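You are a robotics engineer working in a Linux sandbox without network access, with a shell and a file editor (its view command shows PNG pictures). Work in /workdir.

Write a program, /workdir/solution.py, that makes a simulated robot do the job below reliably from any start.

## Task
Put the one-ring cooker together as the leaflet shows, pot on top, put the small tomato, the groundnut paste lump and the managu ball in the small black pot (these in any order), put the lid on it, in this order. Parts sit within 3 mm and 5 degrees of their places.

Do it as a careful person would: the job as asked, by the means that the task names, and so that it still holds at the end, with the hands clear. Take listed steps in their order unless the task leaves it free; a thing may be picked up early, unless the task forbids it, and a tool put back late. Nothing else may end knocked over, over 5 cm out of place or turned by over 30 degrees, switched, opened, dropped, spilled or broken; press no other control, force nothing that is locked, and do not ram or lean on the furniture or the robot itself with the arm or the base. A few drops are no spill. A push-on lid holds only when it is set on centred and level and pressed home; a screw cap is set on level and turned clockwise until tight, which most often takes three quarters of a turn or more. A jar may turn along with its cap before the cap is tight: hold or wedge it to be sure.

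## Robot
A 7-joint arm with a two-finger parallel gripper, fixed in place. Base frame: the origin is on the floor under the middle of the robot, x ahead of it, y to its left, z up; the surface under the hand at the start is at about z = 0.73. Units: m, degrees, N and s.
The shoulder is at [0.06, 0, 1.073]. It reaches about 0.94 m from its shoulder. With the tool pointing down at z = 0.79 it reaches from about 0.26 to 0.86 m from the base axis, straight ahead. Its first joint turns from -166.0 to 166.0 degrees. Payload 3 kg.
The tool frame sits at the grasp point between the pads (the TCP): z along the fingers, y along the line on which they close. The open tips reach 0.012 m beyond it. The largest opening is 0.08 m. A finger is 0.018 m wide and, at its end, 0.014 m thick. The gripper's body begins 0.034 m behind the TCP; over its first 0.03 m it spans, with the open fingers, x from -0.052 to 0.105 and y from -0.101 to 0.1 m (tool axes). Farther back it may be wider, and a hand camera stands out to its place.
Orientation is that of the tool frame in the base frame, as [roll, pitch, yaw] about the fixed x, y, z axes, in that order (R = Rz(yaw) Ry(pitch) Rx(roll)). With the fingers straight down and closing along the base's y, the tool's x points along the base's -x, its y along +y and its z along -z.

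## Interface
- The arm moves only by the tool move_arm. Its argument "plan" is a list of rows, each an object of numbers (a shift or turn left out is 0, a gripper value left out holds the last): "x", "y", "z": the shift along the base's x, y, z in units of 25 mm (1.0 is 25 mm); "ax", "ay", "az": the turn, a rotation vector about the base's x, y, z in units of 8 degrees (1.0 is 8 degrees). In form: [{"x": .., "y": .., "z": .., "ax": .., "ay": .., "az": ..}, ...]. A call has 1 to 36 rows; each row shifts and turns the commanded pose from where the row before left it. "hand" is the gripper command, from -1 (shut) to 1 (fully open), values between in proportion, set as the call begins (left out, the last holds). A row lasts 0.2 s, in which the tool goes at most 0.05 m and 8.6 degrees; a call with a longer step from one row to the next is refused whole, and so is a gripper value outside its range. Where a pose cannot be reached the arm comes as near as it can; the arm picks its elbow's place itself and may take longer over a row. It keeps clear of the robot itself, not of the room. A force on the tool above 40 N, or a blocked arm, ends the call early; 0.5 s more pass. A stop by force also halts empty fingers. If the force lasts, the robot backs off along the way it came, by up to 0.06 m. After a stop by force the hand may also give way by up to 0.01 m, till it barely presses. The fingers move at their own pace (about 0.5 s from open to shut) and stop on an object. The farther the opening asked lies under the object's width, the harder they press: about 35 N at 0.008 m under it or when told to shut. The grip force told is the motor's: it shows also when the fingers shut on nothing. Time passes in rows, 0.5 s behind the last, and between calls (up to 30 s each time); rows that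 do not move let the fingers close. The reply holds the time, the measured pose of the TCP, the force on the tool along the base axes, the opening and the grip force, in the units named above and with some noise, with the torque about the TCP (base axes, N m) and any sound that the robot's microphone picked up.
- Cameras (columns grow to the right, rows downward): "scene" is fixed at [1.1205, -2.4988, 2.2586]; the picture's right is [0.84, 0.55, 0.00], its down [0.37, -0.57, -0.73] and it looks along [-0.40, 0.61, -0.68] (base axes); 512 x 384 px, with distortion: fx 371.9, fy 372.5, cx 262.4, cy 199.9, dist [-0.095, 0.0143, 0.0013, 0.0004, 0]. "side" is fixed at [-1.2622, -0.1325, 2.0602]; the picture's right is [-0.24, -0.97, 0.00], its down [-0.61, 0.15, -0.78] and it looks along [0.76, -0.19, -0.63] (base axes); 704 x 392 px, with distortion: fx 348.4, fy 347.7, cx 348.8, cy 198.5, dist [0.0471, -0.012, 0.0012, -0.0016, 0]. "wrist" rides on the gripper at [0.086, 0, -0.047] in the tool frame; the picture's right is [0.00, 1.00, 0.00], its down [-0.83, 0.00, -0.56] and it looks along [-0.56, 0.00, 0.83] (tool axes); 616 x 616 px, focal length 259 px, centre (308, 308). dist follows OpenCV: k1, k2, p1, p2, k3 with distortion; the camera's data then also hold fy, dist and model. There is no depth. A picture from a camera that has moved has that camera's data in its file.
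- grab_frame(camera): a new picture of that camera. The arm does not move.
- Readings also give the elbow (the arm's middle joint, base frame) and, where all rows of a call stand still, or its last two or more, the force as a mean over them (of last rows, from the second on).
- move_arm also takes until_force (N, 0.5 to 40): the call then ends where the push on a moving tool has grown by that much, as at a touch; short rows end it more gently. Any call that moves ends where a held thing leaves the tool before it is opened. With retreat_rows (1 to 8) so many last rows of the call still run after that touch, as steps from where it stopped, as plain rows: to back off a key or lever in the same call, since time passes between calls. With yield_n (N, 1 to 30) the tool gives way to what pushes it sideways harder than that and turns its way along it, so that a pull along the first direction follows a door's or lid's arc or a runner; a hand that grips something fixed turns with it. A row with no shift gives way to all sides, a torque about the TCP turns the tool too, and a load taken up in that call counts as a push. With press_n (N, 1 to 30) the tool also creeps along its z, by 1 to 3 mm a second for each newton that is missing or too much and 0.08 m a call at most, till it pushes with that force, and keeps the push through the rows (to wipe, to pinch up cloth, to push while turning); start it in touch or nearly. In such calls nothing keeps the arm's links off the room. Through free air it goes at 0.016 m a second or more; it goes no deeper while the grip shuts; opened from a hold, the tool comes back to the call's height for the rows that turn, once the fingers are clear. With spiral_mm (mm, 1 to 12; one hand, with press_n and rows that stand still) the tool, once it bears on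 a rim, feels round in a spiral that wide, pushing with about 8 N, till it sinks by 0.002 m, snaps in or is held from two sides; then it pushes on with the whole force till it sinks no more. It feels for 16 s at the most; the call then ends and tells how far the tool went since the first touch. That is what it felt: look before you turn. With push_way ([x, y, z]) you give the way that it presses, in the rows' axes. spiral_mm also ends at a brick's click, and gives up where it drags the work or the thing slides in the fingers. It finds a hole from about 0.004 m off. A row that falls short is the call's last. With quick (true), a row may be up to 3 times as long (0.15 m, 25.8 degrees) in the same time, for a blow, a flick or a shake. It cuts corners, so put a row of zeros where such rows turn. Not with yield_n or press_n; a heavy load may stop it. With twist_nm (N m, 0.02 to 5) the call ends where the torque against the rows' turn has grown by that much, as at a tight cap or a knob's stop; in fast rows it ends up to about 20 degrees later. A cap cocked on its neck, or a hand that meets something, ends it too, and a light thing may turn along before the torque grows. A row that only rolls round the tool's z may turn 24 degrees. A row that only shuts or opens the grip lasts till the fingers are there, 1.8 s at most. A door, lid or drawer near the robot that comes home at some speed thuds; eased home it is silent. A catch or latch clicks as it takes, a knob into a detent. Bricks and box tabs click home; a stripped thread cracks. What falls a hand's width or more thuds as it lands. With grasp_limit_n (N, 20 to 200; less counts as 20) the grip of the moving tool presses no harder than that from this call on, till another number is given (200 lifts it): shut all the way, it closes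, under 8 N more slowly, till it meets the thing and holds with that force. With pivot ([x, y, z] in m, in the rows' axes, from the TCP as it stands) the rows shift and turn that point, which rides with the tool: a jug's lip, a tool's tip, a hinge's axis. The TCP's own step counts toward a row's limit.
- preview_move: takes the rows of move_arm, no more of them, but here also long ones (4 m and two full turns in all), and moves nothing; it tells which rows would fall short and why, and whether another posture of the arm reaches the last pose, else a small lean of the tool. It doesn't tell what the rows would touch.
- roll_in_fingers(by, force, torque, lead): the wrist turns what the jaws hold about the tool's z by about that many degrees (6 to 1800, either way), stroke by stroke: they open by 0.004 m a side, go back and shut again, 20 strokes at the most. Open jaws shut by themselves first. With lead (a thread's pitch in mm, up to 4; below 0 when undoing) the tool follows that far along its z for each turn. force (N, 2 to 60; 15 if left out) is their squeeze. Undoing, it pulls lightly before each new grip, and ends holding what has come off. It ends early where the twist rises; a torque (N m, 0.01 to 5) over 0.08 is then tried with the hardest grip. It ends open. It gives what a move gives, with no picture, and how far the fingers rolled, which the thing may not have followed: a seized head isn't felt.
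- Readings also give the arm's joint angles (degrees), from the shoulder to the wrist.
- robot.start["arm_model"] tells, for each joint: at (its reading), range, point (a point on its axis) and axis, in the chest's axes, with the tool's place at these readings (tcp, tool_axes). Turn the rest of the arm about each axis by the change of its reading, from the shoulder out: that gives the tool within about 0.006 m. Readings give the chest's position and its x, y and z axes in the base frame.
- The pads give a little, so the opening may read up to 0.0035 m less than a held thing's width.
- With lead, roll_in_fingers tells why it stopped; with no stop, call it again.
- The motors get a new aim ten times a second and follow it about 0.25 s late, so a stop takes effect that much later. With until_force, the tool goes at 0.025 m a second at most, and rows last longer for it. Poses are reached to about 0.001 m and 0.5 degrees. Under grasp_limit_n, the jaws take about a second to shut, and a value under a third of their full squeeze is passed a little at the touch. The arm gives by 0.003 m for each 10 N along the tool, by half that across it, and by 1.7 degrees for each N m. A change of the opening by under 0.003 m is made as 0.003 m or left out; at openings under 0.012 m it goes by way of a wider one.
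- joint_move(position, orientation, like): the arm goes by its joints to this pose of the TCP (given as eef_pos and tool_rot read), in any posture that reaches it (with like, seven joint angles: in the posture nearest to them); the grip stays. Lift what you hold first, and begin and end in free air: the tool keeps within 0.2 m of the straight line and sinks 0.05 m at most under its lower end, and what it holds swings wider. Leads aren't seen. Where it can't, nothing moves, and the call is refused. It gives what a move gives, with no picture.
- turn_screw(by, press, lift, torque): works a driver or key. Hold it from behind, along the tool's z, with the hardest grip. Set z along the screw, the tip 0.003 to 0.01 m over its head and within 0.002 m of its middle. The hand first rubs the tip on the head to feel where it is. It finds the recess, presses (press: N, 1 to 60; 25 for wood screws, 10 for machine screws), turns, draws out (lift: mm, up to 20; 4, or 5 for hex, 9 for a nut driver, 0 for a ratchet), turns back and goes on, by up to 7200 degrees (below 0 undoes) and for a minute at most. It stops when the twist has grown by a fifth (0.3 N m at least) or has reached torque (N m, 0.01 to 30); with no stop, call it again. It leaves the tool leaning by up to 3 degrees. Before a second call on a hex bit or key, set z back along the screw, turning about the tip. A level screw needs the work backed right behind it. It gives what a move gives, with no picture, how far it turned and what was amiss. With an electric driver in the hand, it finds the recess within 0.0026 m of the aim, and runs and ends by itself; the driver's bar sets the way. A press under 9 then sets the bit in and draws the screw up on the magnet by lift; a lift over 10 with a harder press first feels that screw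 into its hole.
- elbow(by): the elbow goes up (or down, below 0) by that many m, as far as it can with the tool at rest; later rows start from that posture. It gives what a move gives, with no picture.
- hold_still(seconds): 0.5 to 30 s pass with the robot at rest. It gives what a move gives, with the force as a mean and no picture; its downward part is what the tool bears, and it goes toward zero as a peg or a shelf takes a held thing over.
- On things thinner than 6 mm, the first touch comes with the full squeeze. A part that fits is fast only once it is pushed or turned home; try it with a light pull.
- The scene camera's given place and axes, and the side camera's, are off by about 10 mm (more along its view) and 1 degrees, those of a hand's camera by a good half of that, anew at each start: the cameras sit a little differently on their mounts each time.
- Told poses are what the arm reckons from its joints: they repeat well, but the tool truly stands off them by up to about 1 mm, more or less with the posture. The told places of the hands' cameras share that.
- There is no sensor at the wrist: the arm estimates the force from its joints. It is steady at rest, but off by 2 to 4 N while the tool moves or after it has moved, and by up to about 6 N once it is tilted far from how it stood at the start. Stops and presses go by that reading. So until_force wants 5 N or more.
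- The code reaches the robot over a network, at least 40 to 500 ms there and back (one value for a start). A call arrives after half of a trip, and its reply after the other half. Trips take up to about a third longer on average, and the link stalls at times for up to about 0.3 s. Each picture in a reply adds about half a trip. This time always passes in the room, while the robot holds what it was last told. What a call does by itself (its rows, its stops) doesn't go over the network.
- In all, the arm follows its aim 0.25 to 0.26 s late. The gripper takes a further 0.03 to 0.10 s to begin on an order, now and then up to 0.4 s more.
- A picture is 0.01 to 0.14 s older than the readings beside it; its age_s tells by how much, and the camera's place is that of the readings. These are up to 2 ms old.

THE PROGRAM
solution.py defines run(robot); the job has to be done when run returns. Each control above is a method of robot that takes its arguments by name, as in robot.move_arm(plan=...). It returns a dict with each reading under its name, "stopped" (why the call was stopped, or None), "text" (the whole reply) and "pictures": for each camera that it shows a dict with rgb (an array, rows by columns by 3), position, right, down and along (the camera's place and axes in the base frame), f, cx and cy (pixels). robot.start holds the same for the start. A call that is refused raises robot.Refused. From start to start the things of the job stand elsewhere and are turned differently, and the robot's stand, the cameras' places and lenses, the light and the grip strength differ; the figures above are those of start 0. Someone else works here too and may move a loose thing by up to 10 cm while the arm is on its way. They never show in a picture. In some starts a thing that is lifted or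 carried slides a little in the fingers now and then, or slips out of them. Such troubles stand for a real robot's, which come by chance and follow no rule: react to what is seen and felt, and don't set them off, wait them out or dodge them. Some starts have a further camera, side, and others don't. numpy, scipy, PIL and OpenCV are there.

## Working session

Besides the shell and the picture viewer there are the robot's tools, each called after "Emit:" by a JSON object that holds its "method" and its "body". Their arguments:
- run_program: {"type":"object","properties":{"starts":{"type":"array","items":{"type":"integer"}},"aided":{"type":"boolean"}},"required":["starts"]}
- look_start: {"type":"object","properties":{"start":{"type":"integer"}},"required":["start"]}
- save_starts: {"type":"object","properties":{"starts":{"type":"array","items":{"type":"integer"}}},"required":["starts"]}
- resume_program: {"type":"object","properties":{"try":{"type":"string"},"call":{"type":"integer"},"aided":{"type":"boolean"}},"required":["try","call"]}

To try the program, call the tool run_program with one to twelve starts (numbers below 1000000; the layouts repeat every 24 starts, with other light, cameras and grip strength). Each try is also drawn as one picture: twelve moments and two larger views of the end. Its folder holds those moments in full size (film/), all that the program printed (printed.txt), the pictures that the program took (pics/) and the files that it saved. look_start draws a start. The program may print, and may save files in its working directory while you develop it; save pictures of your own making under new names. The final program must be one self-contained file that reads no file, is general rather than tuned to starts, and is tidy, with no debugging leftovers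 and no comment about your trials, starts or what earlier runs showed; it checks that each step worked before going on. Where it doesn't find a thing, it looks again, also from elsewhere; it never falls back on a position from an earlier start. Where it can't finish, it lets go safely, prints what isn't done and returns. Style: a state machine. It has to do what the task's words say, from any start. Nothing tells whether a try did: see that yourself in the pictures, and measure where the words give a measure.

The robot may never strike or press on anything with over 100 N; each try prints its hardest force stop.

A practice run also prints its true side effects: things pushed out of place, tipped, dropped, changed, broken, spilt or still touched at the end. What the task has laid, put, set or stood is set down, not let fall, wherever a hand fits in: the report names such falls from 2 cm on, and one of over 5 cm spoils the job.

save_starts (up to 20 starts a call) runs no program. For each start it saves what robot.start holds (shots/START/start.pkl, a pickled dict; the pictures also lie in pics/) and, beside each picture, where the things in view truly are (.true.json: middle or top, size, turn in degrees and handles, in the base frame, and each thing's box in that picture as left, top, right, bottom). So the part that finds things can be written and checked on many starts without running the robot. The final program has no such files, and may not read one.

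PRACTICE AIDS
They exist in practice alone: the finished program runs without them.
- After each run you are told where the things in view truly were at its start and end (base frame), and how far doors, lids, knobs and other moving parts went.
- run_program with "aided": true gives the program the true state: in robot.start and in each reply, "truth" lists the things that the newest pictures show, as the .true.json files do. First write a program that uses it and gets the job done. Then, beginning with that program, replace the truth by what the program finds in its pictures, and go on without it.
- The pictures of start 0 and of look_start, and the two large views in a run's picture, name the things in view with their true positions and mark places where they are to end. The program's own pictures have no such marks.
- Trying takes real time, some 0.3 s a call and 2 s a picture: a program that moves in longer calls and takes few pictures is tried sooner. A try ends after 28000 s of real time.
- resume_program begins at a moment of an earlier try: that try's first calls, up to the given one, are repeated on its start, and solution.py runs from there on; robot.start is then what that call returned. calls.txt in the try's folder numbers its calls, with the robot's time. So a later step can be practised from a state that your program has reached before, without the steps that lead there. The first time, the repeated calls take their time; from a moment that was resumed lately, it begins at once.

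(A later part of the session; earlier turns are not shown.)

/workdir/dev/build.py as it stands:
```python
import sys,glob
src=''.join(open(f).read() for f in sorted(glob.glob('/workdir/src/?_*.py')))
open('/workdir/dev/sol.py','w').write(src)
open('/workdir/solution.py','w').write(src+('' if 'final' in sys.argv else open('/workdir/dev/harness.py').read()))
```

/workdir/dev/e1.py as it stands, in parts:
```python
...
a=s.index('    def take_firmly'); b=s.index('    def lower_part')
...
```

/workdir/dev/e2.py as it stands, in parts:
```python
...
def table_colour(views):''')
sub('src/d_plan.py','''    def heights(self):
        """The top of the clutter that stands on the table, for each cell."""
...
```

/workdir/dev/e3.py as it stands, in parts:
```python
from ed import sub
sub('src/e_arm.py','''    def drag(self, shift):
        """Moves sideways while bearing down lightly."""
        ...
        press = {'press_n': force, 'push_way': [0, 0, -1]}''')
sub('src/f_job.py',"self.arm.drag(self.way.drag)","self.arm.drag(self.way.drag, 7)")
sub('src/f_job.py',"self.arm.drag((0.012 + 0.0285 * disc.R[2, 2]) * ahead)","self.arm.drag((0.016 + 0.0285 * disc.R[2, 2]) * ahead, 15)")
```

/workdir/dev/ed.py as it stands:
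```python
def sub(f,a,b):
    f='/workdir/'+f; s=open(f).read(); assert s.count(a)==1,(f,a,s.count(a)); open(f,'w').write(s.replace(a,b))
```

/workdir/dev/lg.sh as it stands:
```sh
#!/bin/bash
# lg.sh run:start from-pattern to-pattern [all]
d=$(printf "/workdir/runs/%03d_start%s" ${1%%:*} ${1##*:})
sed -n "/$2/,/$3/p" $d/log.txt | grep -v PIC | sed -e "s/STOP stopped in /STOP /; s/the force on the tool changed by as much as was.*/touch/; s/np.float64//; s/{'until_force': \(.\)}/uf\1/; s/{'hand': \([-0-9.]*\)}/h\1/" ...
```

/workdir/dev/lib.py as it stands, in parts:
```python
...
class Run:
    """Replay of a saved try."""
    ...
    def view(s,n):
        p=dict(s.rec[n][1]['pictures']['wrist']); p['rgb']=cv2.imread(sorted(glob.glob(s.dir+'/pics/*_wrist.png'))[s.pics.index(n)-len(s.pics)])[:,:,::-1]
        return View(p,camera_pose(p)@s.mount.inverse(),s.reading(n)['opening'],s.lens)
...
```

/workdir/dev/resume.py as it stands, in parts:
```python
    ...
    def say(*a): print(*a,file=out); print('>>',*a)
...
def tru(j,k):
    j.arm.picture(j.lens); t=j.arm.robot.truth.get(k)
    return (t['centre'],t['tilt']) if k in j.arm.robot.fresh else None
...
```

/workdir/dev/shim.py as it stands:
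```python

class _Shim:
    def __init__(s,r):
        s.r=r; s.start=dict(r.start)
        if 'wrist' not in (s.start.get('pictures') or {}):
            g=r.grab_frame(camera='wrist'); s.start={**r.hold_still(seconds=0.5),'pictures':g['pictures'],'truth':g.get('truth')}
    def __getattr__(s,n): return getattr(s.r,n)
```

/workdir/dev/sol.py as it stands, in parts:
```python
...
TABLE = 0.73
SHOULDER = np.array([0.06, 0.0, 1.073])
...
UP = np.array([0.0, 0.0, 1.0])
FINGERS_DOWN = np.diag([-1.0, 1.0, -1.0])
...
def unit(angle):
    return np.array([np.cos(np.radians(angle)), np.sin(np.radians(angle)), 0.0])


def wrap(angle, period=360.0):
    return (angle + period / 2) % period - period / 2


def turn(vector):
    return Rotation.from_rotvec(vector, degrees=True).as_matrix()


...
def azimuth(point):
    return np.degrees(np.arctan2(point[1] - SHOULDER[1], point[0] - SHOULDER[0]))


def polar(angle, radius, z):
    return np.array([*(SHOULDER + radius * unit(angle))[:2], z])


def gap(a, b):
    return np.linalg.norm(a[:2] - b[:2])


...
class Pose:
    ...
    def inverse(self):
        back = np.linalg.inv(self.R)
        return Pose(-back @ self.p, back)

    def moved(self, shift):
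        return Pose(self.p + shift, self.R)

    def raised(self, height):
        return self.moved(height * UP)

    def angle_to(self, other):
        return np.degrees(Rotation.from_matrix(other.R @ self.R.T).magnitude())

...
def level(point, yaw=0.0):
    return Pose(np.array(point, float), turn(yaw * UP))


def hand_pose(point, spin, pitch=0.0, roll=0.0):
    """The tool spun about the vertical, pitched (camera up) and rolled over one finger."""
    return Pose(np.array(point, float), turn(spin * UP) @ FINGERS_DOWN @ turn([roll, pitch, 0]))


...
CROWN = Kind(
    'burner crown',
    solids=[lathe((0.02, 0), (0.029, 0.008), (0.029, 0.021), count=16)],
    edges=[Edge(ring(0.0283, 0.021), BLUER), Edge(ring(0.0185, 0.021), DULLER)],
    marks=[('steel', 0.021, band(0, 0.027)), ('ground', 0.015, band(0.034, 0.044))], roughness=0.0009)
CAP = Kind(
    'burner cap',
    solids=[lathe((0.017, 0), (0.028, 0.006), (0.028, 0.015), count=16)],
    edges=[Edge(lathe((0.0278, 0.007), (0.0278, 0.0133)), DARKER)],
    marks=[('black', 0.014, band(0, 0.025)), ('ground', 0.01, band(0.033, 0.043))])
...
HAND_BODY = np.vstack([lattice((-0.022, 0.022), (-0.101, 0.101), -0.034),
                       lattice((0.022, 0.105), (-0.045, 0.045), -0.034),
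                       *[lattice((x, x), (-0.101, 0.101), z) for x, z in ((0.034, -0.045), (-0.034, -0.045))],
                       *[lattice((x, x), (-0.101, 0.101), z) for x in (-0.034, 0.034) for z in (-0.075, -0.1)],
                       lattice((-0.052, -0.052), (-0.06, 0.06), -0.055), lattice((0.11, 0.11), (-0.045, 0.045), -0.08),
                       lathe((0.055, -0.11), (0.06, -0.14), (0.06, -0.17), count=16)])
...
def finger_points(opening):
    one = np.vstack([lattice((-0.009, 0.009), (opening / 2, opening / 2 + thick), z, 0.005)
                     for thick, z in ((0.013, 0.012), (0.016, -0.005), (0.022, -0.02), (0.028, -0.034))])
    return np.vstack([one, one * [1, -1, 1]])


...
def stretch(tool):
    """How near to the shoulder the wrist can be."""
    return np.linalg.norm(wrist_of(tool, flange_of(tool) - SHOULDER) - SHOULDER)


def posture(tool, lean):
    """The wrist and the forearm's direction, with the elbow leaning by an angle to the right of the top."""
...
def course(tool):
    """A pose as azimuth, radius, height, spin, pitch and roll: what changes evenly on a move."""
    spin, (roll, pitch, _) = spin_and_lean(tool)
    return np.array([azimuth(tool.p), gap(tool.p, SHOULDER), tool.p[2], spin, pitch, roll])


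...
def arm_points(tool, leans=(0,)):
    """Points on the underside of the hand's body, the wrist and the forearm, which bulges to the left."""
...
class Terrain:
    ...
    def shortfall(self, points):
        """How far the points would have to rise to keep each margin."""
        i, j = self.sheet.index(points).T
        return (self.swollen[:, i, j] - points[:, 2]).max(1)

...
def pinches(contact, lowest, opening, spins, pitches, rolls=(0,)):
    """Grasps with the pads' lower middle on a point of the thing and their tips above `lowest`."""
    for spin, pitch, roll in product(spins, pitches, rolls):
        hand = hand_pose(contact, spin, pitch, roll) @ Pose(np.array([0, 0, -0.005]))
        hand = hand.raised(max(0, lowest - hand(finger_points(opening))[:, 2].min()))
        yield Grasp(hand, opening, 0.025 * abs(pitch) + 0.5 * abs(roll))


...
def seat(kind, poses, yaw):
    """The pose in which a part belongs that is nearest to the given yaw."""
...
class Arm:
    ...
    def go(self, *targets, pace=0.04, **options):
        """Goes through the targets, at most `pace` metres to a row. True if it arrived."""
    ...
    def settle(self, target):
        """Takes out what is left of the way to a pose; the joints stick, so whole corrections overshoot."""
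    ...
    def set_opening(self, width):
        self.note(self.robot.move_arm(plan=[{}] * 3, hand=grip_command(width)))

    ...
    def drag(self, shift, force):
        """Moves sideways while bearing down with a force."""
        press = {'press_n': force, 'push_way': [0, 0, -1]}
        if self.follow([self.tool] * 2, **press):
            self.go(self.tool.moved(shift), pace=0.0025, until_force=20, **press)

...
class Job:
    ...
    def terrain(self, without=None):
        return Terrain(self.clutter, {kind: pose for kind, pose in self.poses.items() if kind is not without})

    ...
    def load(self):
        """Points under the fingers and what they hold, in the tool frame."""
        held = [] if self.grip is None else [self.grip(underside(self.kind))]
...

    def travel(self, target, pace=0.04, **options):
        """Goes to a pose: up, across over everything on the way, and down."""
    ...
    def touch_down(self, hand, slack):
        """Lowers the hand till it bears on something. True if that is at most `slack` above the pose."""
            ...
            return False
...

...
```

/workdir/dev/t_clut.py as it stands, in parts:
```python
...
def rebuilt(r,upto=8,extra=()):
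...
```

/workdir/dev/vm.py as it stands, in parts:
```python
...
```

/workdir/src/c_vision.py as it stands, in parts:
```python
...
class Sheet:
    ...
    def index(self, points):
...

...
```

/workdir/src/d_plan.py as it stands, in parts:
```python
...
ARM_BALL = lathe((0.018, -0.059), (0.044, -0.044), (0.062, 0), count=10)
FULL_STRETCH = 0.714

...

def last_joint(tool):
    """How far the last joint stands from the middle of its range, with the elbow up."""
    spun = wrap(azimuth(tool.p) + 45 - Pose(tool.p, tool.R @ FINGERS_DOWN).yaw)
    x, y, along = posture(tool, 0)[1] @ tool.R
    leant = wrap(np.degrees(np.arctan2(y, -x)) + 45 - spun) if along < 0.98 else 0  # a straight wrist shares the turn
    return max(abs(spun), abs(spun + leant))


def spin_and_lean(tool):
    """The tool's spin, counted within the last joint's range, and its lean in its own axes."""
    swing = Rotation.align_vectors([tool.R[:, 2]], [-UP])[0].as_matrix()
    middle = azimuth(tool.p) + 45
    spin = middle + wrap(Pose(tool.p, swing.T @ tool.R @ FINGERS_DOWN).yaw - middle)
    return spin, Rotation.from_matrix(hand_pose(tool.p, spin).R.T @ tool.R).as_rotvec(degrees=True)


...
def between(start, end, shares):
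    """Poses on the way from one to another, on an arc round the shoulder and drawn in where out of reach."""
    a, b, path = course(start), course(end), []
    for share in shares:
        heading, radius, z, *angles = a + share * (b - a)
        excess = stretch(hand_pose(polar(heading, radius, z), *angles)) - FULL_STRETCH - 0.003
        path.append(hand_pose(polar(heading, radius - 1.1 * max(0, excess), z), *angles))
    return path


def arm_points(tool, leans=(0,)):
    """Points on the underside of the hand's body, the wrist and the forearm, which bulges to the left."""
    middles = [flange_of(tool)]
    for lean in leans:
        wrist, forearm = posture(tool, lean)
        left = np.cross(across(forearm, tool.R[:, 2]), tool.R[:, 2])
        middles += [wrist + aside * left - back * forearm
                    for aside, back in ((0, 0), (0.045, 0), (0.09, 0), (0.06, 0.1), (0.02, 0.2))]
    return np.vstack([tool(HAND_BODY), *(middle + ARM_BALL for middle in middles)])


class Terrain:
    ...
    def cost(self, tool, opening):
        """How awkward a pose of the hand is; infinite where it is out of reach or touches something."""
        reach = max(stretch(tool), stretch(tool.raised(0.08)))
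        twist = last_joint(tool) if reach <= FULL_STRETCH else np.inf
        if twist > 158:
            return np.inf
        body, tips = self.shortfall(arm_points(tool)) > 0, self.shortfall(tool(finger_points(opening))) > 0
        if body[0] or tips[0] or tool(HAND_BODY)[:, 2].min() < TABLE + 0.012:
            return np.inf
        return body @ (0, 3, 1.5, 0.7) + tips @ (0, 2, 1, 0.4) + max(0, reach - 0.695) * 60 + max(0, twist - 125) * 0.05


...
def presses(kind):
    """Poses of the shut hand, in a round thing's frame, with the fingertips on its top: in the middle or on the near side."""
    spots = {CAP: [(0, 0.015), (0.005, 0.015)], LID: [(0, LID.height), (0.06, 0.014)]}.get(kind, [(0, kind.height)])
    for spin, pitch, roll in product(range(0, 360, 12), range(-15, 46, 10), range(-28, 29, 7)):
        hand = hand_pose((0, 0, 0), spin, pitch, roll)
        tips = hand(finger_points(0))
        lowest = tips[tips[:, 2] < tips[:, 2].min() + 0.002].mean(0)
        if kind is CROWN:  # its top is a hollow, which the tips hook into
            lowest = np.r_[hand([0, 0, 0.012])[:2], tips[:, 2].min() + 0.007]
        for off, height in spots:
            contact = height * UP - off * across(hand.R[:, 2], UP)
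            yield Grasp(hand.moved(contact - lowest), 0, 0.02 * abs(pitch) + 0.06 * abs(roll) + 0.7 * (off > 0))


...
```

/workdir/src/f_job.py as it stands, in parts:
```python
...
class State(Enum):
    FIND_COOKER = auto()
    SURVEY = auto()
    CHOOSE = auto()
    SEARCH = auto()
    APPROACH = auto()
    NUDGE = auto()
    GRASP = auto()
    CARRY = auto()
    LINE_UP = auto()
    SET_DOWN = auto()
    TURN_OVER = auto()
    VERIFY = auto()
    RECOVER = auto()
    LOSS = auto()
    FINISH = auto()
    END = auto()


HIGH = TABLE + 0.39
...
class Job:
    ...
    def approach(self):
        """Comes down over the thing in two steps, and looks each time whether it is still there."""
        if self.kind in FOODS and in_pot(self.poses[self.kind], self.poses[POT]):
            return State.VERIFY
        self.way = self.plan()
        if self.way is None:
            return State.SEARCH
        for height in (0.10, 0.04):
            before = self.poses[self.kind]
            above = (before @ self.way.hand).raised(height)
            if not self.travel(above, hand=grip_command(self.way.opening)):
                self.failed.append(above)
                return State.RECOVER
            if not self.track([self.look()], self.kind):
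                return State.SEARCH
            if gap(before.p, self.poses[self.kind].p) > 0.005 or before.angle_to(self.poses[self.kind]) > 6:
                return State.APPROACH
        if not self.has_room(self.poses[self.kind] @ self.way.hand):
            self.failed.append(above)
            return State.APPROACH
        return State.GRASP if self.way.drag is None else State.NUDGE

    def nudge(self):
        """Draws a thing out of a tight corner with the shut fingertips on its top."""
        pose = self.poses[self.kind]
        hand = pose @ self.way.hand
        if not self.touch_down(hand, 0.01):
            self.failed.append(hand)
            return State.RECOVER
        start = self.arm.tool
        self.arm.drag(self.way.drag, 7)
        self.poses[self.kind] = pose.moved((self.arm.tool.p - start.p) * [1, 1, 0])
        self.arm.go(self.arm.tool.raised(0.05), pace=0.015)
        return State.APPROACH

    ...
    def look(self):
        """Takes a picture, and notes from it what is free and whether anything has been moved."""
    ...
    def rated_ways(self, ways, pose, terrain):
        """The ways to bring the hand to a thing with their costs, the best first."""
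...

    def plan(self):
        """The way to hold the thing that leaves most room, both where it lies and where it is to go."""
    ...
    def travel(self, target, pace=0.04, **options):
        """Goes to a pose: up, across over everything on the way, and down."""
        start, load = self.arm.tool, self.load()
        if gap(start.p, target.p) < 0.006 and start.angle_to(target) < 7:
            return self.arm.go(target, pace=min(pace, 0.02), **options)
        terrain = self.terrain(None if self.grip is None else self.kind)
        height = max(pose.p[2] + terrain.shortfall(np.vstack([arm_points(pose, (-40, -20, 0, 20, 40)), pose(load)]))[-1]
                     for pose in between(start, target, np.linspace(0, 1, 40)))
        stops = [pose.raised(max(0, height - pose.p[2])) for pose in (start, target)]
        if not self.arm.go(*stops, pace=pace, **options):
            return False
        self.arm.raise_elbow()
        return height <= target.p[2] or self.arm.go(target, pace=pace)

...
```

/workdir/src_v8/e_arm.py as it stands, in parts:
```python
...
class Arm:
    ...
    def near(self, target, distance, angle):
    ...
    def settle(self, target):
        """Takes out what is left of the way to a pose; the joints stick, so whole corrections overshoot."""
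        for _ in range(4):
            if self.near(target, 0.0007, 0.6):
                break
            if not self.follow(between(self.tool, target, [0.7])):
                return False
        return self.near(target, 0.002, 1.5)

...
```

View /workdir/v/a.png

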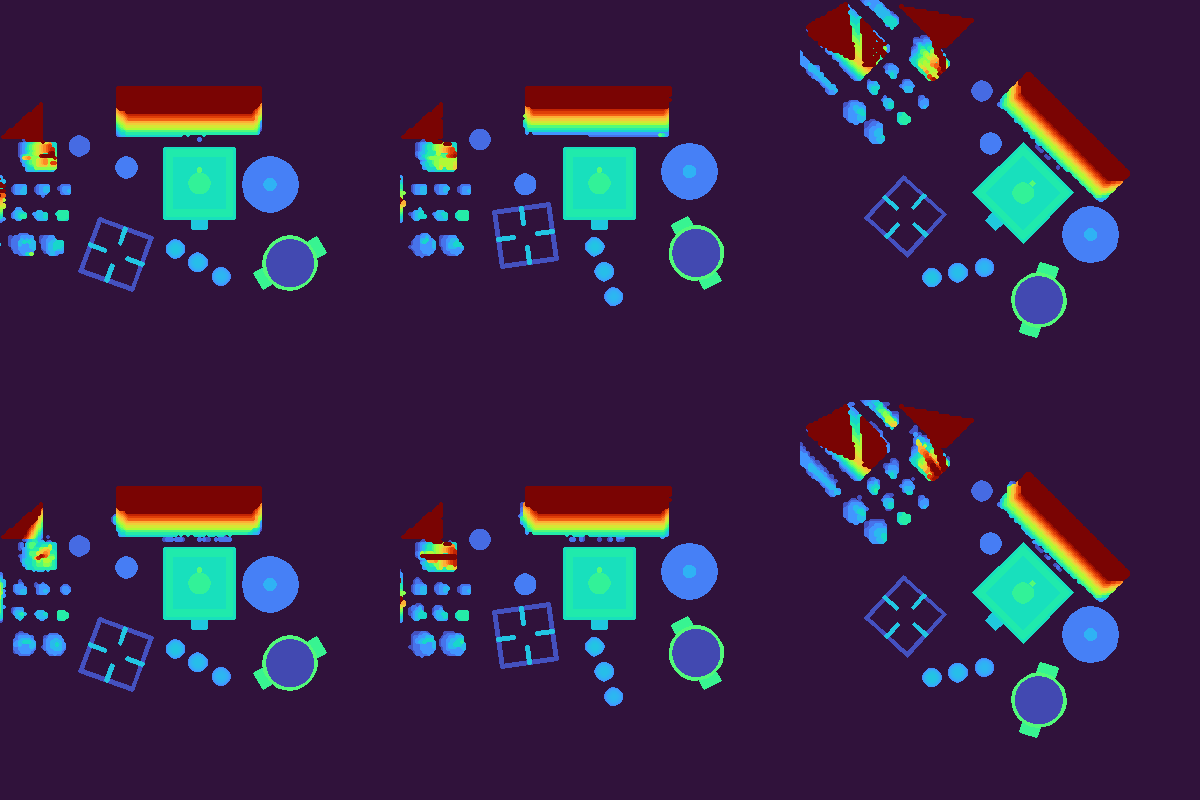

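```bash
cd /workdir/dev; cat > t_far5.py <<'E'
from t_clut import *
import sol
def q7(tool,lean):
    spun = wrap(azimuth(tool.p) + 45 - Pose(tool.p, tool.R @ FINGERS_DOWN).yaw)
    x, y, along = posture(tool, lean)[1] @ tool.R
    return spun+wrap(np.degrees(np.arctan2(y, -x)) + 45 - spun),np.degrees(np.arccos(along))
def cost(T,tool,opening):
    if stretch(tool)>0.7165: return None
    for lean in (0,15,30,45,60,75):
        t,b=q7(tool,lean)
        if abs(t)<163: break
    else: return None
    if tool(HAND_BODY)[:, 2].min() < TABLE + 0.01: return None
    s=np.maximum(T.shortfall(arm_points(tool,(lean,))),T.shortfall(tool(finger_points(opening))))
    if s[0]>0: return None
    return int((s<0).sum()),lean,round(b),round(float(np.linalg.norm(posture(tool,lean)[0]-SHOULDER)),4)
R=Run('70:136')
for name in ('67:136',):
  r=load(name); j,old=rebuilt(r,extra=[R.view(n) for n in R.pics]); j.kind=CAP; j.poses[CROWN]=seat(CROWN,j.poses,0)
  T=j.terrain(CAP); p=j.poses[CAP]; az=azimuth(p.p)
  for off in (0,0.005,0.01):
    out=[]
    for spin,pitch,roll in product(range(-90,225,6),range(-15,56,5),range(-32,33,4)):
        hand=hand_pose((0,0,0),az+spin,pitch,roll)
        if hand.R[:2,2]@unit(az)[:2]<0.35: continue
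        tips=hand(finger_points(0)); low=tips[tips[:,2]<tips[:,2].min()+0.002].mean(0)
        t=hand.moved(p.p+0.015*UP-low-off*unit(az)); c=cost(T,t,0)
        if c: out.append((c,spin,pitch,roll))
    print(off,len(out)); [print('  ',o) for o in sorted(out,key=lambda o:(-o[0][0],o[0][3]))[:7]]
  out=[]
  for w in pinches((0,0,0.0105),0.005,0.07,az+np.arange(150,225,3),range(26,52,3),(-6,-3,0,3,6)):
    c=cost(T,p@w.hand,0.07)
    if c: out.append((c,np.round(course(p@w.hand)[3:]-[az,0,0]).tolist()))
  print('grasp',len(out)); [print('  ',o) for o in sorted(out,key=lambda o:(-o[0][0],o[0][3]))[:7]]
E
python3 t_far5.py
```

```text
0 61
   ((3, 75, 18, 0.7036), 198, 50, 12)
   ((3, 75, 27, 0.7107), 198, 45, 16)
   ((3, 75, 27, 0.711), 204, 45, 8)
   ((3, 60, 29, 0.7137), 198, 40, 12)
   ((3, 60, 29, 0.7142), 192, 40, 20)
   ((3, 75, 35, 0.7164), 198, 40, 16)
   ((2, 60, 6, 0.699), 198, 55, 8)
0.005 93
   ((3, 60, 5, 0.6948), 198, 55, 8)
   ((3, 75, 17, 0.699), 198, 50, 12)
   ((3, 60, 17, 0.7013), 192, 45, 16)
   ((3, 75, 19, 0.702), 204, 50, 8)
   ((3, 60, 19, 0.7034), 198, 45, 12)
   ((3, 45, 21, 0.7059), 192, 40, 16)
   ((3, 75, 26, 0.7064), 198, 45, 16)
0.01 149
   ((3, 45, 4, 0.6905), 192, 50, 12)
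   ((3, 60, 10, 0.6921), 198, 50, 8)
   ((3, 60, 11, 0.6934), 198, 50, 12)
   ((3, 60, 15, 0.6967), 192, 45, 16)
   ((3, 75, 18, 0.6975), 204, 50, 8)
   ((3, 60, 16, 0.6976), 198, 45, 8)
   ((3, 60, 18, 0.6989), 198, 45, 12)
grasp 58
   ((2, 60, 11, 0.703), [210.0, 50.0, -6.0])
   ((2, 60, 11, 0.7039), [207.0, 50.0, -3.0])
   ((2, 60, 14, 0.7042), [210.0, 47.0, -6.0])
   ((2, 75, 17, 0.7042), [213.0, 50.0, -6.0])
   ((2, 75, 17, 0.7054), [201.0, 50.0, 6.0])
   ((2, 75, 20, 0.7055), [213.0, 47.0, -6.0])
   ((2, 75, 18, 0.7056), [204.0, 50.0, 3.0])
```

```bash
cd /workdir/dev; cat > p_fric.py <<'E'
def probe(j,say):
    arm=j.arm; arm.set_opening(0); c=j.poses[CAP].p
    for spin,pitch,roll,off,ang,F in ((180,35,0,0.006,180,7),(180,35,0,0.009,180,7),(180,35,0,0.012,180,7),(180,35,0,0.012,180,4),(180,35,0,0.015,180,4),(180,35,0,0.012,240,7),(180,35,0,0.016,270,7),
                                   (90,0,28,0.006,180,7),(90,0,28,0.009,180,7),(90,0,28,0.012,120,7),(180,35,0,0.02,180,4)):
        for sign in (1,-1):
            c=np.r_[c[:2],TABLE]; az=azimuth(c)
            hand=hand_pose((0,0,0),az+spin,pitch,roll); tips=hand(finger_points(0)); low=tips[tips[:,2]<tips[:,2].min()+0.002].mean(0)
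            hand=hand.moved(c+0.015*UP-low-(sign>0)*off*unit(az)); j.poses[CAP]=level(c)
            back=np.array([0.772,0.312,TABLE])-c
            if sign<0 and np.linalg.norm(back)<0.025: continue
            j.travel(hand.raised(0.04)); ok=j.touch_down(hand,0.01); a=arm.tool
            arm.drag(0.025*unit(az+ang) if sign>0 else back,F); b=arm.tool; arm.go(arm.tool.raised(0.05),pace=0.015)
            c2=np.array(tru(j,CAP)[0]); d=c2-c; c=c2
            if sign>0: say(spin,pitch,roll,off,ang,F,ok,'dz%.1f'%((a.p-hand.p)[2]*1000),'hand',np.round((b.p-a.p)@turn(az*UP)*1000),'cap',np.round(d@turn(az*UP)*1000)[:2])
E
python3 resume.py 67:137 1 p_fric.py
```

```text
(no output)
```

Emit:
{"method": "resume_program", "body": {"try": "067_start137", "call": 42, "aided": true}}

```text
start 137: the program ran to its end; ended at 387 s after 126 calls; force stops 0; side effects: none; picture: runs/071_start137/film.png
truly, at the start (base frame, m): burner crown middle [0.792, 0.428, 0.74], turned 14.0 degrees; little burner cap middle [0.772, 0.312, 0.737], turned -23.0 degrees; square pan support middle [0.587, 0.348, 0.753], turned 94.0 degrees; small black pot middle [0.455, -0.204, 0.769], turned 101.0 degrees; small tomato middle [0.539, 0.171, 0.757], turned 24.0 degrees; groundnut paste lump middle [0.551, 0.012, 0.755], turned -86.0 degrees; managu ball middle [0.545, 0.092, 0.758], turned -86.0 degrees; steel pot lid middle [0.77, -0.206, 0.75], turned 66.0 degrees; upper burr middle [0.565, 0.515, 0.74], turned -90.0 degrees; crank grip middle [0.655, 0.49, 0.758], turned -90.0 degrees; lower burr middle [0.565, 0.605, 0.737], turned -90.0 degrees; spacer collar middle [0.655, 0.555, 0.745], turned -90.0 degrees; feed worm middle [0.655, 0.618, 0.747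], turned -90.0 degrees
truly, at the end (base frame, m): burner crown middle [0.751, 0.077, 0.802], turned -15.0 degrees; little burner cap middle [0.767, 0.312, 0.737], turned -24.0 degrees; square pan support middle [0.579, 0.346, 0.753], turned 93.0 degrees; small black pot middle [0.455, -0.204, 0.769], turned 101.0 degrees; small tomato middle [0.539, 0.171, 0.757], turned 24.0 degrees; groundnut paste lump middle [0.551, 0.012, 0.755], turned -86.0 degrees; managu ball middle [0.545, 0.092, 0.758], turned -86.0 degrees; steel pot lid middle [0.77, -0.206, 0.75], turned 66.0 degrees; spindle cap middle [0.73, 0.482, 0.74], turned -90.0 degrees; one-ring cooker middle [0.749, 0.077, 0.769], turned -90.0 degrees; mill spindle middle [0.83, 0.555, 0.829], turned -90.0 degrees; prep board middle [0.546, 0.091, 0.734], turned -86.0 degrees; upper burr middle [0.565, 0.515, 0.74], turned -90.0 degrees; spindle holder middle [0.83, 0.555, 0.752], turned -90.0 degrees; leaflet middle [0.998, 0.068, 0.863], turned -90.0 degrees
180 35 0 0.006 180 7 True dz0.0 hand [-24.   0.  -0.] cap [-23.  -1.]
180 35 0 0.009 180 7 True dz-0.1 hand [-24.   1.  -0.] cap [-24.   2.]
180 35 0 0.012 180 7 True dz-0.1 hand [-25.   1. -10.] cap [-1.  0.]
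180 35 0 0.012 180 4 True dz0.0 hand [-25.   0.  -5.] cap [-5.  0.]
180 35 0 0.015 180 4 True dz-0.3 hand [-24.   0.  -5.] cap [-4. -1.]
180 35 0 0.012 240 7 True dz0.0 hand [-10. -14.   0.] cap [ -8. -13.]
180 35 0 0.016 270 7 True dz2.4 hand [ 1. -7.  4.] cap [0. 0.]
90 0 28 0.006 180 7 True dz0.0 hand [-24.  -1.   0.] cap [-24.   0.]
90 0 28 0.009 180 7 True dz0.2 hand [-25.   0.  -0.] cap [-25.   0.]
90 0 28 0.012 120 7 True dz0.0 hand [-11.  20.   0.] cap [-10.  20.]
180 35 0 0.02 180 4 True dz-0.6 hand [-24.  -0.  -7.] cap [-2. -0.]
```

```bash
cd /workdir/dev; python3 - <<'E'
from ed import sub
s=open('../src/d_plan.py').read()
a=s.index('def last_joint(tool):'); b=s.index('def spin_and_lean(tool):')
s=s[:a]+'''def last_joint(tool):
    """How far the last joint stands from the middle of its range, and the lean of the elbow that keeps it within."""
    spun = wrap(azimuth(tool.p) + 45 - Pose(tool.p, tool.R @ FINGERS_DOWN).yaw)
    for lean in -np.sign(spun) * np.arange(0, 61, 15):
        x, y, along = posture(tool, lean)[1] @ tool.R
        straight = along > 0.98 and not lean  # then the forearm shares the turn
        if straight or abs(spun + wrap(np.degrees(np.arctan2(y, -x)) + 45 - spun)) < 163:
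            return abs(spun), lean
    return np.inf, 0


'''+s[b:]
open('../src/d_plan.py','w').write(s)
sub('src/d_plan.py','''        twist = last_joint(tool) if reach <= FULL_STRETCH else np.inf
        if twist > 158:
            return np.inf
        body, tips = self.shortfall(arm_points(tool)) > 0, self.shortfall(tool(finger_points(opening))) > 0
        if body[0] or tips[0] or tool(HAND_BODY)[:, 2].min() < TABLE + 0.012:
            return np.inf
        return body @ (0, 3, 1.5, 0.7) + tips @ (0, 2, 1, 0.4) + max(0, reach - 0.695) * 60 + max(0, twist - 125) * 0.05
''','''        if reach > FULL_STRETCH or tool(HAND_BODY)[:, 2].min() < TABLE + 0.012:
            return np.inf
        twist, lean = last_joint(tool)
        body, tips = self.shortfall(arm_points(tool, [lean])) > 0, self.shortfall(tool(finger_points(opening))) > 0
        if twist > 158 or body[0] or tips[0]:
            return np.inf
        strain = max(0, reach - 0.695) * 60 + max(0, twist - 125) * 0.05 + abs(lean) * 0.02
        return body @ (0, 3, 1.5, 0.7) + tips @ (0, 2, 1, 0.4) + strain
''')
sub('src/d_plan.py','(0.005, 0.015)]','(0.008, 0.015)]')
sub('src/d_plan.py','def arm_points(tool, leans=(0,)):','def arm_points(tool, leans):')
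sub('src/f_job.py','(-40, -20, 0, 20, 40)','range(-60, 61, 30)')
sub('src/f_job.py','''    APPROACH = auto()
''','''    APPROACH = auto()
    INSPECT = auto()
''')
sub('src/f_job.py','''        if self.way is None:
            return State.SEARCH
''','''        if (self.way is None or self.way.drag is not None) and not self.visits[State.INSPECT, self.kind]:
            return State.INSPECT
        if self.way is None:
            return State.SEARCH
''')
sub('src/f_job.py','''    def nudge(self):''','''    def inspect(self):
        """Looks at a tight corner from the left and the right, to learn better what room there is."""
        point = self.poses[self.kind].p
        radius = min(gap(point, SHOULDER), 0.76)
        for side in (1, -1):
            heading = azimuth(point) + side * np.degrees(0.2 / radius)
            if self.travel(hand_pose(polar(heading, radius, HIGH - 0.06), heading - 80 * side)):
                self.look()
        return State.APPROACH

    def nudge(self):''')
E
cat > t_far2.py <<'E'
from t_clut import *
import time
R=Run('70:136')
for name in sys.argv[1:]:
    r=load(name); j,old=rebuilt(r,extra=[R.view(19)] if name=='67:136' else []); j.kind=CAP
    j.poses[CROWN]=seat(CROWN,j.poses,0); t=time.time()
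    T=j.terrain(CAP); p=j.poses[CAP]
    f=lambda a,w:(round(float(a),1),np.round(course(p@w.hand)[3:]-[azimuth(p.p),0,0]).astype(int).tolist(),round(float(course(p@w.hand)[1]),3),int(last_joint(p@w.hand)[1]))
    print(name,np.round(p.p,3),round(gap(p.p,SHOULDER),3),'\n  grasp',[f(*x) for x in j.rated_ways(j.ways[CAP],p,T)[:3] if x[0]<99],'\n  press',[f(*x) for x in j.rated_ways([*presses(CAP)],p,T)[:5] if x[0]<99])
    w=j.plan(); print('  plan',w and (f(w.cost,w),w.drag),round(time.time()-t,1))
E
python3 t_far2.py 67:136 67:141 67:134 27:112 27:117 27:110
```

```text
67:136 [0.913 0.191 0.73 ] 0.874 
  grasp [] 
  press [(10.0, [191, 45, 14], 0.863, 60)]
  plan ((11.7, [191, 45, 14], 0.863, 60), array([-0.03      , -0.05196152,  0.        ])) 1.7
67:141 [0.881 0.239 0.73 ] 0.856 
  grasp [] 
  press [(2.5, [80, -5, 28], 0.861, 0), (2.6, [92, -5, 28], 0.861, 0), (2.7, [80, -5, 28], 0.853, 0), (2.7, [68, -15, 21], 0.863, 0), (2.8, [92, -5, 28], 0.854, 0)]
  plan ((3.7, [80, -5, 28], 0.861, 0), array([-0.03      , -0.05196152,  0.        ])) 2.6
67:134 [0.907 0.198 0.73 ] 0.87 
  grasp [] 
  press [(5.8, [-73, -5, -28], 0.868, 0), (6.0, [-85, -5, -28], 0.868, 0), (7.0, [167, 35, 0], 0.863, 0), (7.6, [167, 35, -7], 0.863, 0), (10.2, [-109, 5, -28], 0.868, 0)]
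  plan ((7.3, [-73, -5, -28], 0.868, 0), array([-0.07794229, -0.045     ,  0.        ])) 2.4
27:112 [0.912 0.19  0.73 ] 0.873 
  grasp [] 
  press []
  plan None 1.9
27:117 [0.88  0.239 0.73 ] 0.854 
  grasp [] 
  press [(2.4, [80, -5, 28], 0.86, 0), (2.5, [92, -5, 28], 0.86, 0), (2.6, [80, -5, 28], 0.852, 0), (2.6, [68, -15, 21], 0.862, 0), (2.7, [92, -5, 28], 0.853, 0)]
  plan ((3.7, [80, -5, 28], 0.86, 0), array([-0.03      , -0.05196152,  0.        ])) 2.3
27:110 [0.909 0.197 0.73 ] 0.872 
  grasp [] 
  press [(7.1, [167, 35, 0], 0.864, 0), (7.4, [167, 35, -7], 0.872, 0), (8.7, [119, 35, 21], 0.869, 0)]
  plan ((8.9, [167, 35, -7], 0.872, 0), array([-0.07794229, -0.045     ,  0.        ])) 1.5
```

```bash
cd /workdir/dev; cat > p_str.py <<'E'
def probe(j,say):
    global FULL_STRETCH
    FULL_STRETCH=0.73; arm=j.arm; arm.set_opening(0)
    for spin,pitch,roll in ((90,0,28),(180,40,0)):
        j.travel(hand_pose(polar(12,0.86,1.05),12+spin,pitch,roll))
        for s in (0.712,0.714,0.716,0.717,0.718,0.719,0.72):
            r=0.85
            while stretch(hand_pose(polar(12,r,1.02),12+spin,pitch,roll))<s: r+=0.0002
            t=hand_pose(polar(12,r,1.02),12+spin,pitch,roll); a=arm.go(t,pace=0.005); e=(arm.tool.p-t.p)*1000; b=arm.settle(t)
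            say(spin,s,round(r,4),a,b,np.round(e,1),np.round((arm.tool.p-t.p)*1000,1),round(arm.tool.angle_to(t),1),arm.robot.rec[-1][1]['joint angles'][3] if 'joint angles' in arm.robot.rec[-1][1] else [v for k,v in arm.robot.rec[-1][1].items() if 'joint' in k][0][3],arm.robot.rec[-1][1]['force'])
E
python3 resume.py 67:137 1 p_str.py
```

```text
(no output)
```

Emit:
{"method": "resume_program", "body": {"try": "067_start137", "call": 42, "aided": true}}

```text
start 137: the program ran to its end; ended at 145 s after 19 calls; force stops 0; side effects: none; picture: runs/072_start137/film.png
truly, at the start (base frame, m): burner crown middle [0.792, 0.428, 0.74], turned 14.0 degrees; little burner cap middle [0.772, 0.312, 0.737], turned -23.0 degrees; square pan support middle [0.587, 0.348, 0.753], turned 94.0 degrees; small black pot middle [0.455, -0.204, 0.769], turned 101.0 degrees; small tomato middle [0.539, 0.171, 0.757], turned 24.0 degrees; groundnut paste lump middle [0.551, 0.012, 0.755], turned -86.0 degrees; managu ball middle [0.545, 0.092, 0.758], turned -86.0 degrees; steel pot lid middle [0.77, -0.206, 0.75], turned 66.0 degrees; upper burr middle [0.565, 0.515, 0.74], turned -90.0 degrees; crank grip middle [0.655, 0.49, 0.758], turned -90.0 degrees; lower burr middle [0.565, 0.605, 0.737], turned -90.0 degrees; spacer collar middle [0.655, 0.555, 0.745], turned -90.0 degrees; feed worm middle [0.655, 0.618, 0.747], turned -90.0 degrees
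truly, at the end (base frame, m): burner crown middle [0.751, 0.08, 0.802], turned -14.0 degrees; little burner cap middle [0.772, 0.312, 0.737], turned -23.0 degrees; square pan support middle [0.587, 0.348, 0.753], turned 94.0 degrees; small black pot middle [0.455, -0.204, 0.769], turned 101.0 degrees; small tomato middle [0.539, 0.171, 0.757], turned 24.0 degrees; groundnut paste lump middle [0.551, 0.012, 0.755], turned -86.0 degrees; managu ball middle [0.545, 0.092, 0.758], turned -86.0 degrees; steel pot lid middle [0.77, -0.206, 0.75], turned 66.0 degrees; leaflet middle [0.998, 0.068, 0.863], turned -90.0 degrees; one-ring cooker middle [0.748, 0.08, 0.769], turned -90.0 degrees; mill spindle middle [0.83, 0.555, 0.829], turned -90.0 degrees
90 0.712 0.8814 True True [ 0.  -0.1  0.4] [ 0.  -0.1  0.4] 0.4 43.7 [0.7, 3.5, 1.4]
90 0.714 0.8834 True True [-0.4 -0.3  0.4] [-0.4 -0.3  0.4] 0.5 41.5 [0.2, 3.8, 1.4]
90 0.716 0.8854 True True [ 0.  -0.3 -0.6] [ 0.  -0.3 -0.6] 0.4 36.1 [0.2, 2.6, 0.8]
90 0.717 0.8866 True True [-0.1  0.3  0.6] [ 0.5 -0.1 -0.2] 0.4 36.1 [0.4, 2.8, 1.7]
90 0.718 0.8876 True True [-0.5 -0.2 -0.2] [-0.5 -0.2 -0.2] 0.4 32.7 [0.1, 2.5, 1.1]
90 0.719 0.8886 True True [-0.2  0.6  0.1] [-0.2  0.6  0.1] 0.5 30.6 [0.3, 2.4, 1.5]
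90 0.72 0.8896 True True [-1.6 -0.6 -0.1] [-1.8 -0.5 -0.3] 0.2 22.3 [0.8, 1.8, 2.1]
Traceback (most recent call last):
  File "solution.py", line 1728, in run
    try: probe(j,say)
         ~~~~~^^^^^^^
  File "solution.py", line 1742, in probe
    t=hand_pose(polar(12,r,1.02),12+spin,pitch,roll); a=arm.go(t,pace=0.005); e=(arm.tool.p-t.p)*1000; b=arm.settle(t)
                                                                                                         ~~~~~~~~~~^^^
  File "solution.py", line 1022, in settle
    if not self.follow(between(self.tool, target, [0.7])):
           ~~~~~~~~~~~^^^^^^^^^^^^^^^^^^^^^^^^^^^^^^^^^^^
  File "solution.py", line 996, in follow
    self.note(self.robot.move_arm(plan=rows[first:first + 36], **options))
              ~~~~~~~~~~~~~~~~~~~^^^^^^^^^^^^^^^^^^^^^^^^^^^^^^^^^^^^^^^^
  File "solution.py", line 1661, in call
    r=getattr(s.r,name)(**kw); s.n+=1; s.keep(r,name,kw)
Refused: row 1 steps farther than a row can; nothing moved
```

```bash
cd /workdir/dev; ./lg.sh 72:137 "#1[2-9]" "ZZZ" all | tail -12 | cut -c1-200; python3 - <<'E'
import pickle
rec=pickle.load(open('/workdir/runs/072_start137/rec.pkl','rb'))
for n,(nm,d) in enumerate(rec[-7:]): print([v for k,v in d.items() if 'joint' in k][0], d['text'][:260].replace('\n',' | '))
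E
```

```text
  #12 138.9s n3  [0.9288, 0.1843, 1.0198] s90 p-0.2 r27.9 w0.0 g21.7 F[0.7, 2.0, 2.4]    
  #13 140.4s n3  [0.9286, 0.1842, 1.0197] s90 p0.1 r27.9 w0.0 g21.0 F[0.8, 1.8, 2.1]   el178 
  #14 141.3s n3  [0.9286, 0.1843, 1.0197] s90 p0.1 r27.9 w0.0 g20.8 F[0.8, 1.8, 2.1]   el178 
>> 90 0.72 0.8896 True True [-1.6 -0.6 -0.1] [-1.8 -0.5 -0.3] 0.2 22.3 [0.8, 1.8, 2.1]
  #15 143.2s n23  [0.9226, 0.1831, 1.0232] s99 p4.3 r25.5 w0.0 g21.3 F[0.5, 2.3, 1.8]   el-88 
  #16 144.5s n19  [0.9216, 0.1822, 1.0218] s100 p4.8 r25.1 w0.0 g21.1 F[0.7, 3.1, 1.7]    
[14.6, 67.1, -8.8, 29.2, 9.2, 56.2, -91.7] time_s: 136.3 | eef_pos: [0.9288, 0.1842, 1.0199] | tool_rot: [-152.1, 0.2, -78.3] | force: [0.5, 1.5, 2.2] | mean force: [0.58, 1.67, 2.27] | moment: [0.04, -0.04, -0.36] | opening: 0.0 | finger_force: 21.3 | joint angles: [14.6, 67.1, -8.8, 29.2, 9.2, 56.2, -91.7] | elbow: [0
[14.6, 67.1, -8.9, 29.2, 9.3, 56.2, -91.7] time_s: 137.3 | eef_pos: [0.9288, 0.1843, 1.0198] | tool_rot: [-152.1, 0.2, -78.3] | force: [0.5, 1.6, 2.2] | moment: [0.04, -0.04, -0.36] | opening: 0.0 | finger_force: 21.0 | joint angles: [14.6, 67.1, -8.9, 29.2, 9.3, 56.2, -91.7] | elbow: [0.376, 0.0689, 1.121] | out of rea
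[14.5, 67.1, -8.6, 29.2, 9.3, 56.2, -92.3] time_s: 138.9 | eef_pos: [0.9288, 0.1843, 1.0198] | tool_rot: [-152.1, 0.2, -77.8] | force: [0.7, 2.0, 2.4] | mean force: [0.62, 1.97, 2.4] | moment: [0.03, 0.12, -0.47] | opening: 0.0 | finger_force: 21.7 | joint angles: [14.5, 67.1, -8.6, 29.2, 9.3, 56.2, -92.3] | elbow: [0.3
[13.9, 70.9, -8.3, 22.3, 8.3, 59.2, -91.2] time_s: 140.4 | eef_pos: [0.9286, 0.1842, 1.0197] | tool_rot: [-152.1, -0.1, -78.2] | force: [0.8, 1.8, 2.1] | mean force: [0.52, 1.86, 2.26] | moment: [0.04, 0.23, -0.23] | opening: 0.0 | finger_force: 21.0 | joint angles: [13.9, 70.9, -8.3, 22.3, 8.3, 59.2, -91.2] | elbow: [0
[13.9, 70.9, -8.3, 22.3, 8.3, 59.2, -91.2] time_s: 141.3 | eef_pos: [0.9286, 0.1843, 1.0197] | tool_rot: [-152.1, -0.1, -78.2] | force: [0.8, 1.8, 2.1] | moment: [0.02, 0.22, -0.23] | opening: 0.0 | finger_force: 20.8 | joint angles: [13.9, 70.9, -8.3, 22.3, 8.3, 59.2, -91.2] | elbow: [0.379, 0.0671, 1.0989] | out of re
[13.5, 67.4, -5.1, 27.0, 5.0, 59.9, -100.3] time_s: 143.2 | eef_pos: [0.9226, 0.1831, 1.0232] | tool_rot: [-154.5, -4.2, -69.6] | force: [0.5, 2.3, 1.8] | moment: [0.04, -0.08, -0.35] | opening: 0.0 | finger_force: 21.3 | joint angles: [13.5, 67.4, -5.1, 27.0, 5.0, 59.9, -100.3] | elbow: [0.376, 0.068, 1.118] | out of re
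[12.8, 64.7, -2.6, 32.0, 2.5, 57.7, -101.1] time_s: 144.5 | eef_pos: [0.9216, 0.1822, 1.0218] | tool_rot: [-154.8, -4.6, -68.6] | force: [0.7, 3.1, 1.7] | moment: [-0.05, -0.01, -0.28] | opening: 0.0 | finger_force: 21.1 | joint angles: [12.8, 64.7, -2.6, 32.0, 2.5, 57.7, -101.1] | elbow: [0.3741, 0.068, 1.1331] | out of
```

```bash
cd /workdir/dev; python3 - <<'E'
from ed import sub
sub('src/d_plan.py','FULL_STRETCH = 0.714','FULL_STRETCH = 0.717')
sub('src/d_plan.py','- FULL_STRETCH - 0.003','- FULL_STRETCH - 0.001')
sub('src/d_plan.py','TABLE + 0.012:','TABLE + 0.009:')
sub('src/d_plan.py','range(-28, 29, 7)','np.arange(-30, 31, 7.5)')
sub('src/e_arm.py','''            if self.near(target, 0.0007, 0.6):
                break''','''            if self.near(target, 0.0007, 0.6) or not self.near(target, 0.01, 5):
                break''')
E
python3 t_far2.py 67:136 67:141 67:134 27:112 27:117 27:110 | cut -c1-220
```

```text
67:136 [0.913 0.191 0.73 ] 0.874 
  grasp [] 
  press [(7.1, [191, 45, 15], 0.862, 60)]
  plan ((8.7, [191, 45, 15], 0.862, 60), array([-0.03      , -0.05196152,  0.        ])) 1.4
67:141 [0.881 0.239 0.73 ] 0.856 
  grasp [] 
  press [(2.6, [68, -15, 22], 0.862, 0), (2.8, [68, -15, 22], 0.854, 0), (3.0, [80, -5, 22], 0.854, 0), (3.2, [92, -5, 22], 0.855, 0), (3.5, [80, -15, 22], 0.862, 0)]
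  plan ((3.9, [68, -15, 22], 0.862, 0), array([-0.03      , -0.05196152,  0.        ])) 2.3
67:134 [0.907 0.198 0.73 ] 0.87 
  grasp [] 
  press [(5.8, [-61, -15, -22], 0.869, 0), (7.0, [167, 35, 0], 0.863, 0), (7.6, [167, 35, -8], 0.863, 0), (8.9, [-49, -15, -22], 0.869, 0)]
  plan ((7.4, [-61, -15, -22], 0.869, 0), array([-0.07794229, -0.045     ,  0.        ])) 1.7
27:112 [0.912 0.19  0.73 ] 0.873 
  grasp [] 
  press []
  plan None 1.6
27:117 [0.88  0.239 0.73 ] 0.854 
  grasp [] 
  press [(2.5, [68, -15, 22], 0.861, 0), (2.7, [80, -5, 22], 0.861, 0), (2.8, [68, -15, 22], 0.853, 0), (3.0, [80, -5, 22], 0.853, 0), (3.1, [92, -5, 22], 0.853, 0)]
  plan ((3.8, [68, -15, 22], 0.861, 0), array([-0.03      , -0.05196152,  0.        ])) 2.5
27:110 [0.909 0.197 0.73 ] 0.872 
  grasp [] 
  press [(7.1, [167, 35, 0], 0.864, 0), (7.4, [167, 35, -8], 0.871, 0), (7.7, [167, 35, -8], 0.864, 0), (8.6, [119, 35, 22], 0.869, 0)]
  plan ((9.0, [167, 35, -8], 0.871, 0), array([-0.07794229, -0.045     ,  0.        ])) 1.5
```

```bash
cd /workdir/dev; cat > t_far6.py <<'E'
from t_clut import *
r=load('27:112'); j,old=rebuilt(r); j.kind=CAP; j.poses[CROWN]=seat(CROWN,j.poses,0)
T=j.terrain(CAP); p=j.poses[CAP]; az=azimuth(p.p)
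for spin in (70,83,95,107):
  for roll in (24,26,28,30):
    hand=hand_pose((0,0,0),az+spin,(spin-90)/2.2,roll)
    tips=hand(finger_points(0)); low=tips[tips[:,2]<tips[:,2].min()+0.002].mean(0)
    t=hand.moved(p.p+0.015*UP-low-0.008*unit(az))
    pts=arm_points(t,[0]); i,k=T.sheet.index(pts).T; s=T.swollen[0][i,k]-pts[:,2]; w=s.argmax()
    print(spin,roll,round(stretch(t),4),round(t(HAND_BODY)[:,2].min()-TABLE,4),np.round(T.shortfall(pts),3),np.round(pts[w],3),np.round(t.inverse()(pts[w]),3))
E
python3 t_far6.py
```

```text
70 24 0.7216 0.0179 [-0.027 -0.012  0.007  0.159] [0.804 0.235 0.766] [-0.034  0.101 -0.045]
70 26 0.7177 0.0144 [-0.012 -0.009  0.01   0.161] [0.803 0.236 0.763] [-0.034  0.101 -0.045]
70 28 0.7145 0.0113 [-0.014 -0.005  0.012  0.162] [0.7   0.229 0.837] [-0.03   0.154 -0.164]
70 30 0.7111 0.0078 [-0.005 -0.002  0.017  0.16 ] [0.803 0.235 0.756] [-0.034  0.101 -0.045]
83 24 0.7242 0.0198 [-0.047 -0.041  0.009  0.03 ] [0.704 0.223 0.87 ] [-0.062  0.141 -0.179]
83 26 0.7199 0.0163 [-0.038 -0.023  0.013  0.034] [0.706 0.241 0.849] [-0.077  0.14  -0.162]
83 28 0.7162 0.0131 [-0.02  -0.017  0.016  0.037] [0.705 0.228 0.843] [-0.066  0.14  -0.163]
83 30 0.7125 0.0096 [-0.013 -0.01   0.02   0.041] [0.699 0.227 0.836] [-0.065  0.142 -0.164]
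95 24 0.7241 0.0199 [-0.047 -0.04  -0.022  0.123] [0.704 0.223 0.87 ] [-0.089  0.125 -0.179]
95 26 0.7201 0.0166 [-0.038 -0.023 -0.017  0.122] [0.707 0.24  0.849] [-0.105  0.121 -0.162]
95 28 0.7164 0.0134 [-0.021 -0.018 -0.012  0.121] [0.705 0.23  0.844] [-0.094  0.122 -0.163]
95 30 0.7126 0.01 [-0.016 -0.013 -0.007  0.121] [0.7   0.229 0.839] [-0.094  0.123 -0.164]
107 24 0.7222 0.0182 [-0.04  -0.023  0.115  0.18 ] [0.712 0.231 0.851] [-0.117  0.099 -0.161]
107 26 0.7182 0.0147 [-0.036 -0.021  0.11   0.175] [0.704 0.24  0.847] [-0.128  0.097 -0.162]
107 28 0.7147 0.0115 [-0.02  -0.017  0.109  0.179] [0.704 0.229 0.843] [-0.118  0.099 -0.164]
107 30 0.7112 0.008 [-0.016 -0.013  0.108  0.174] [0.7   0.229 0.839] [-0.119  0.098 -0.165]
```

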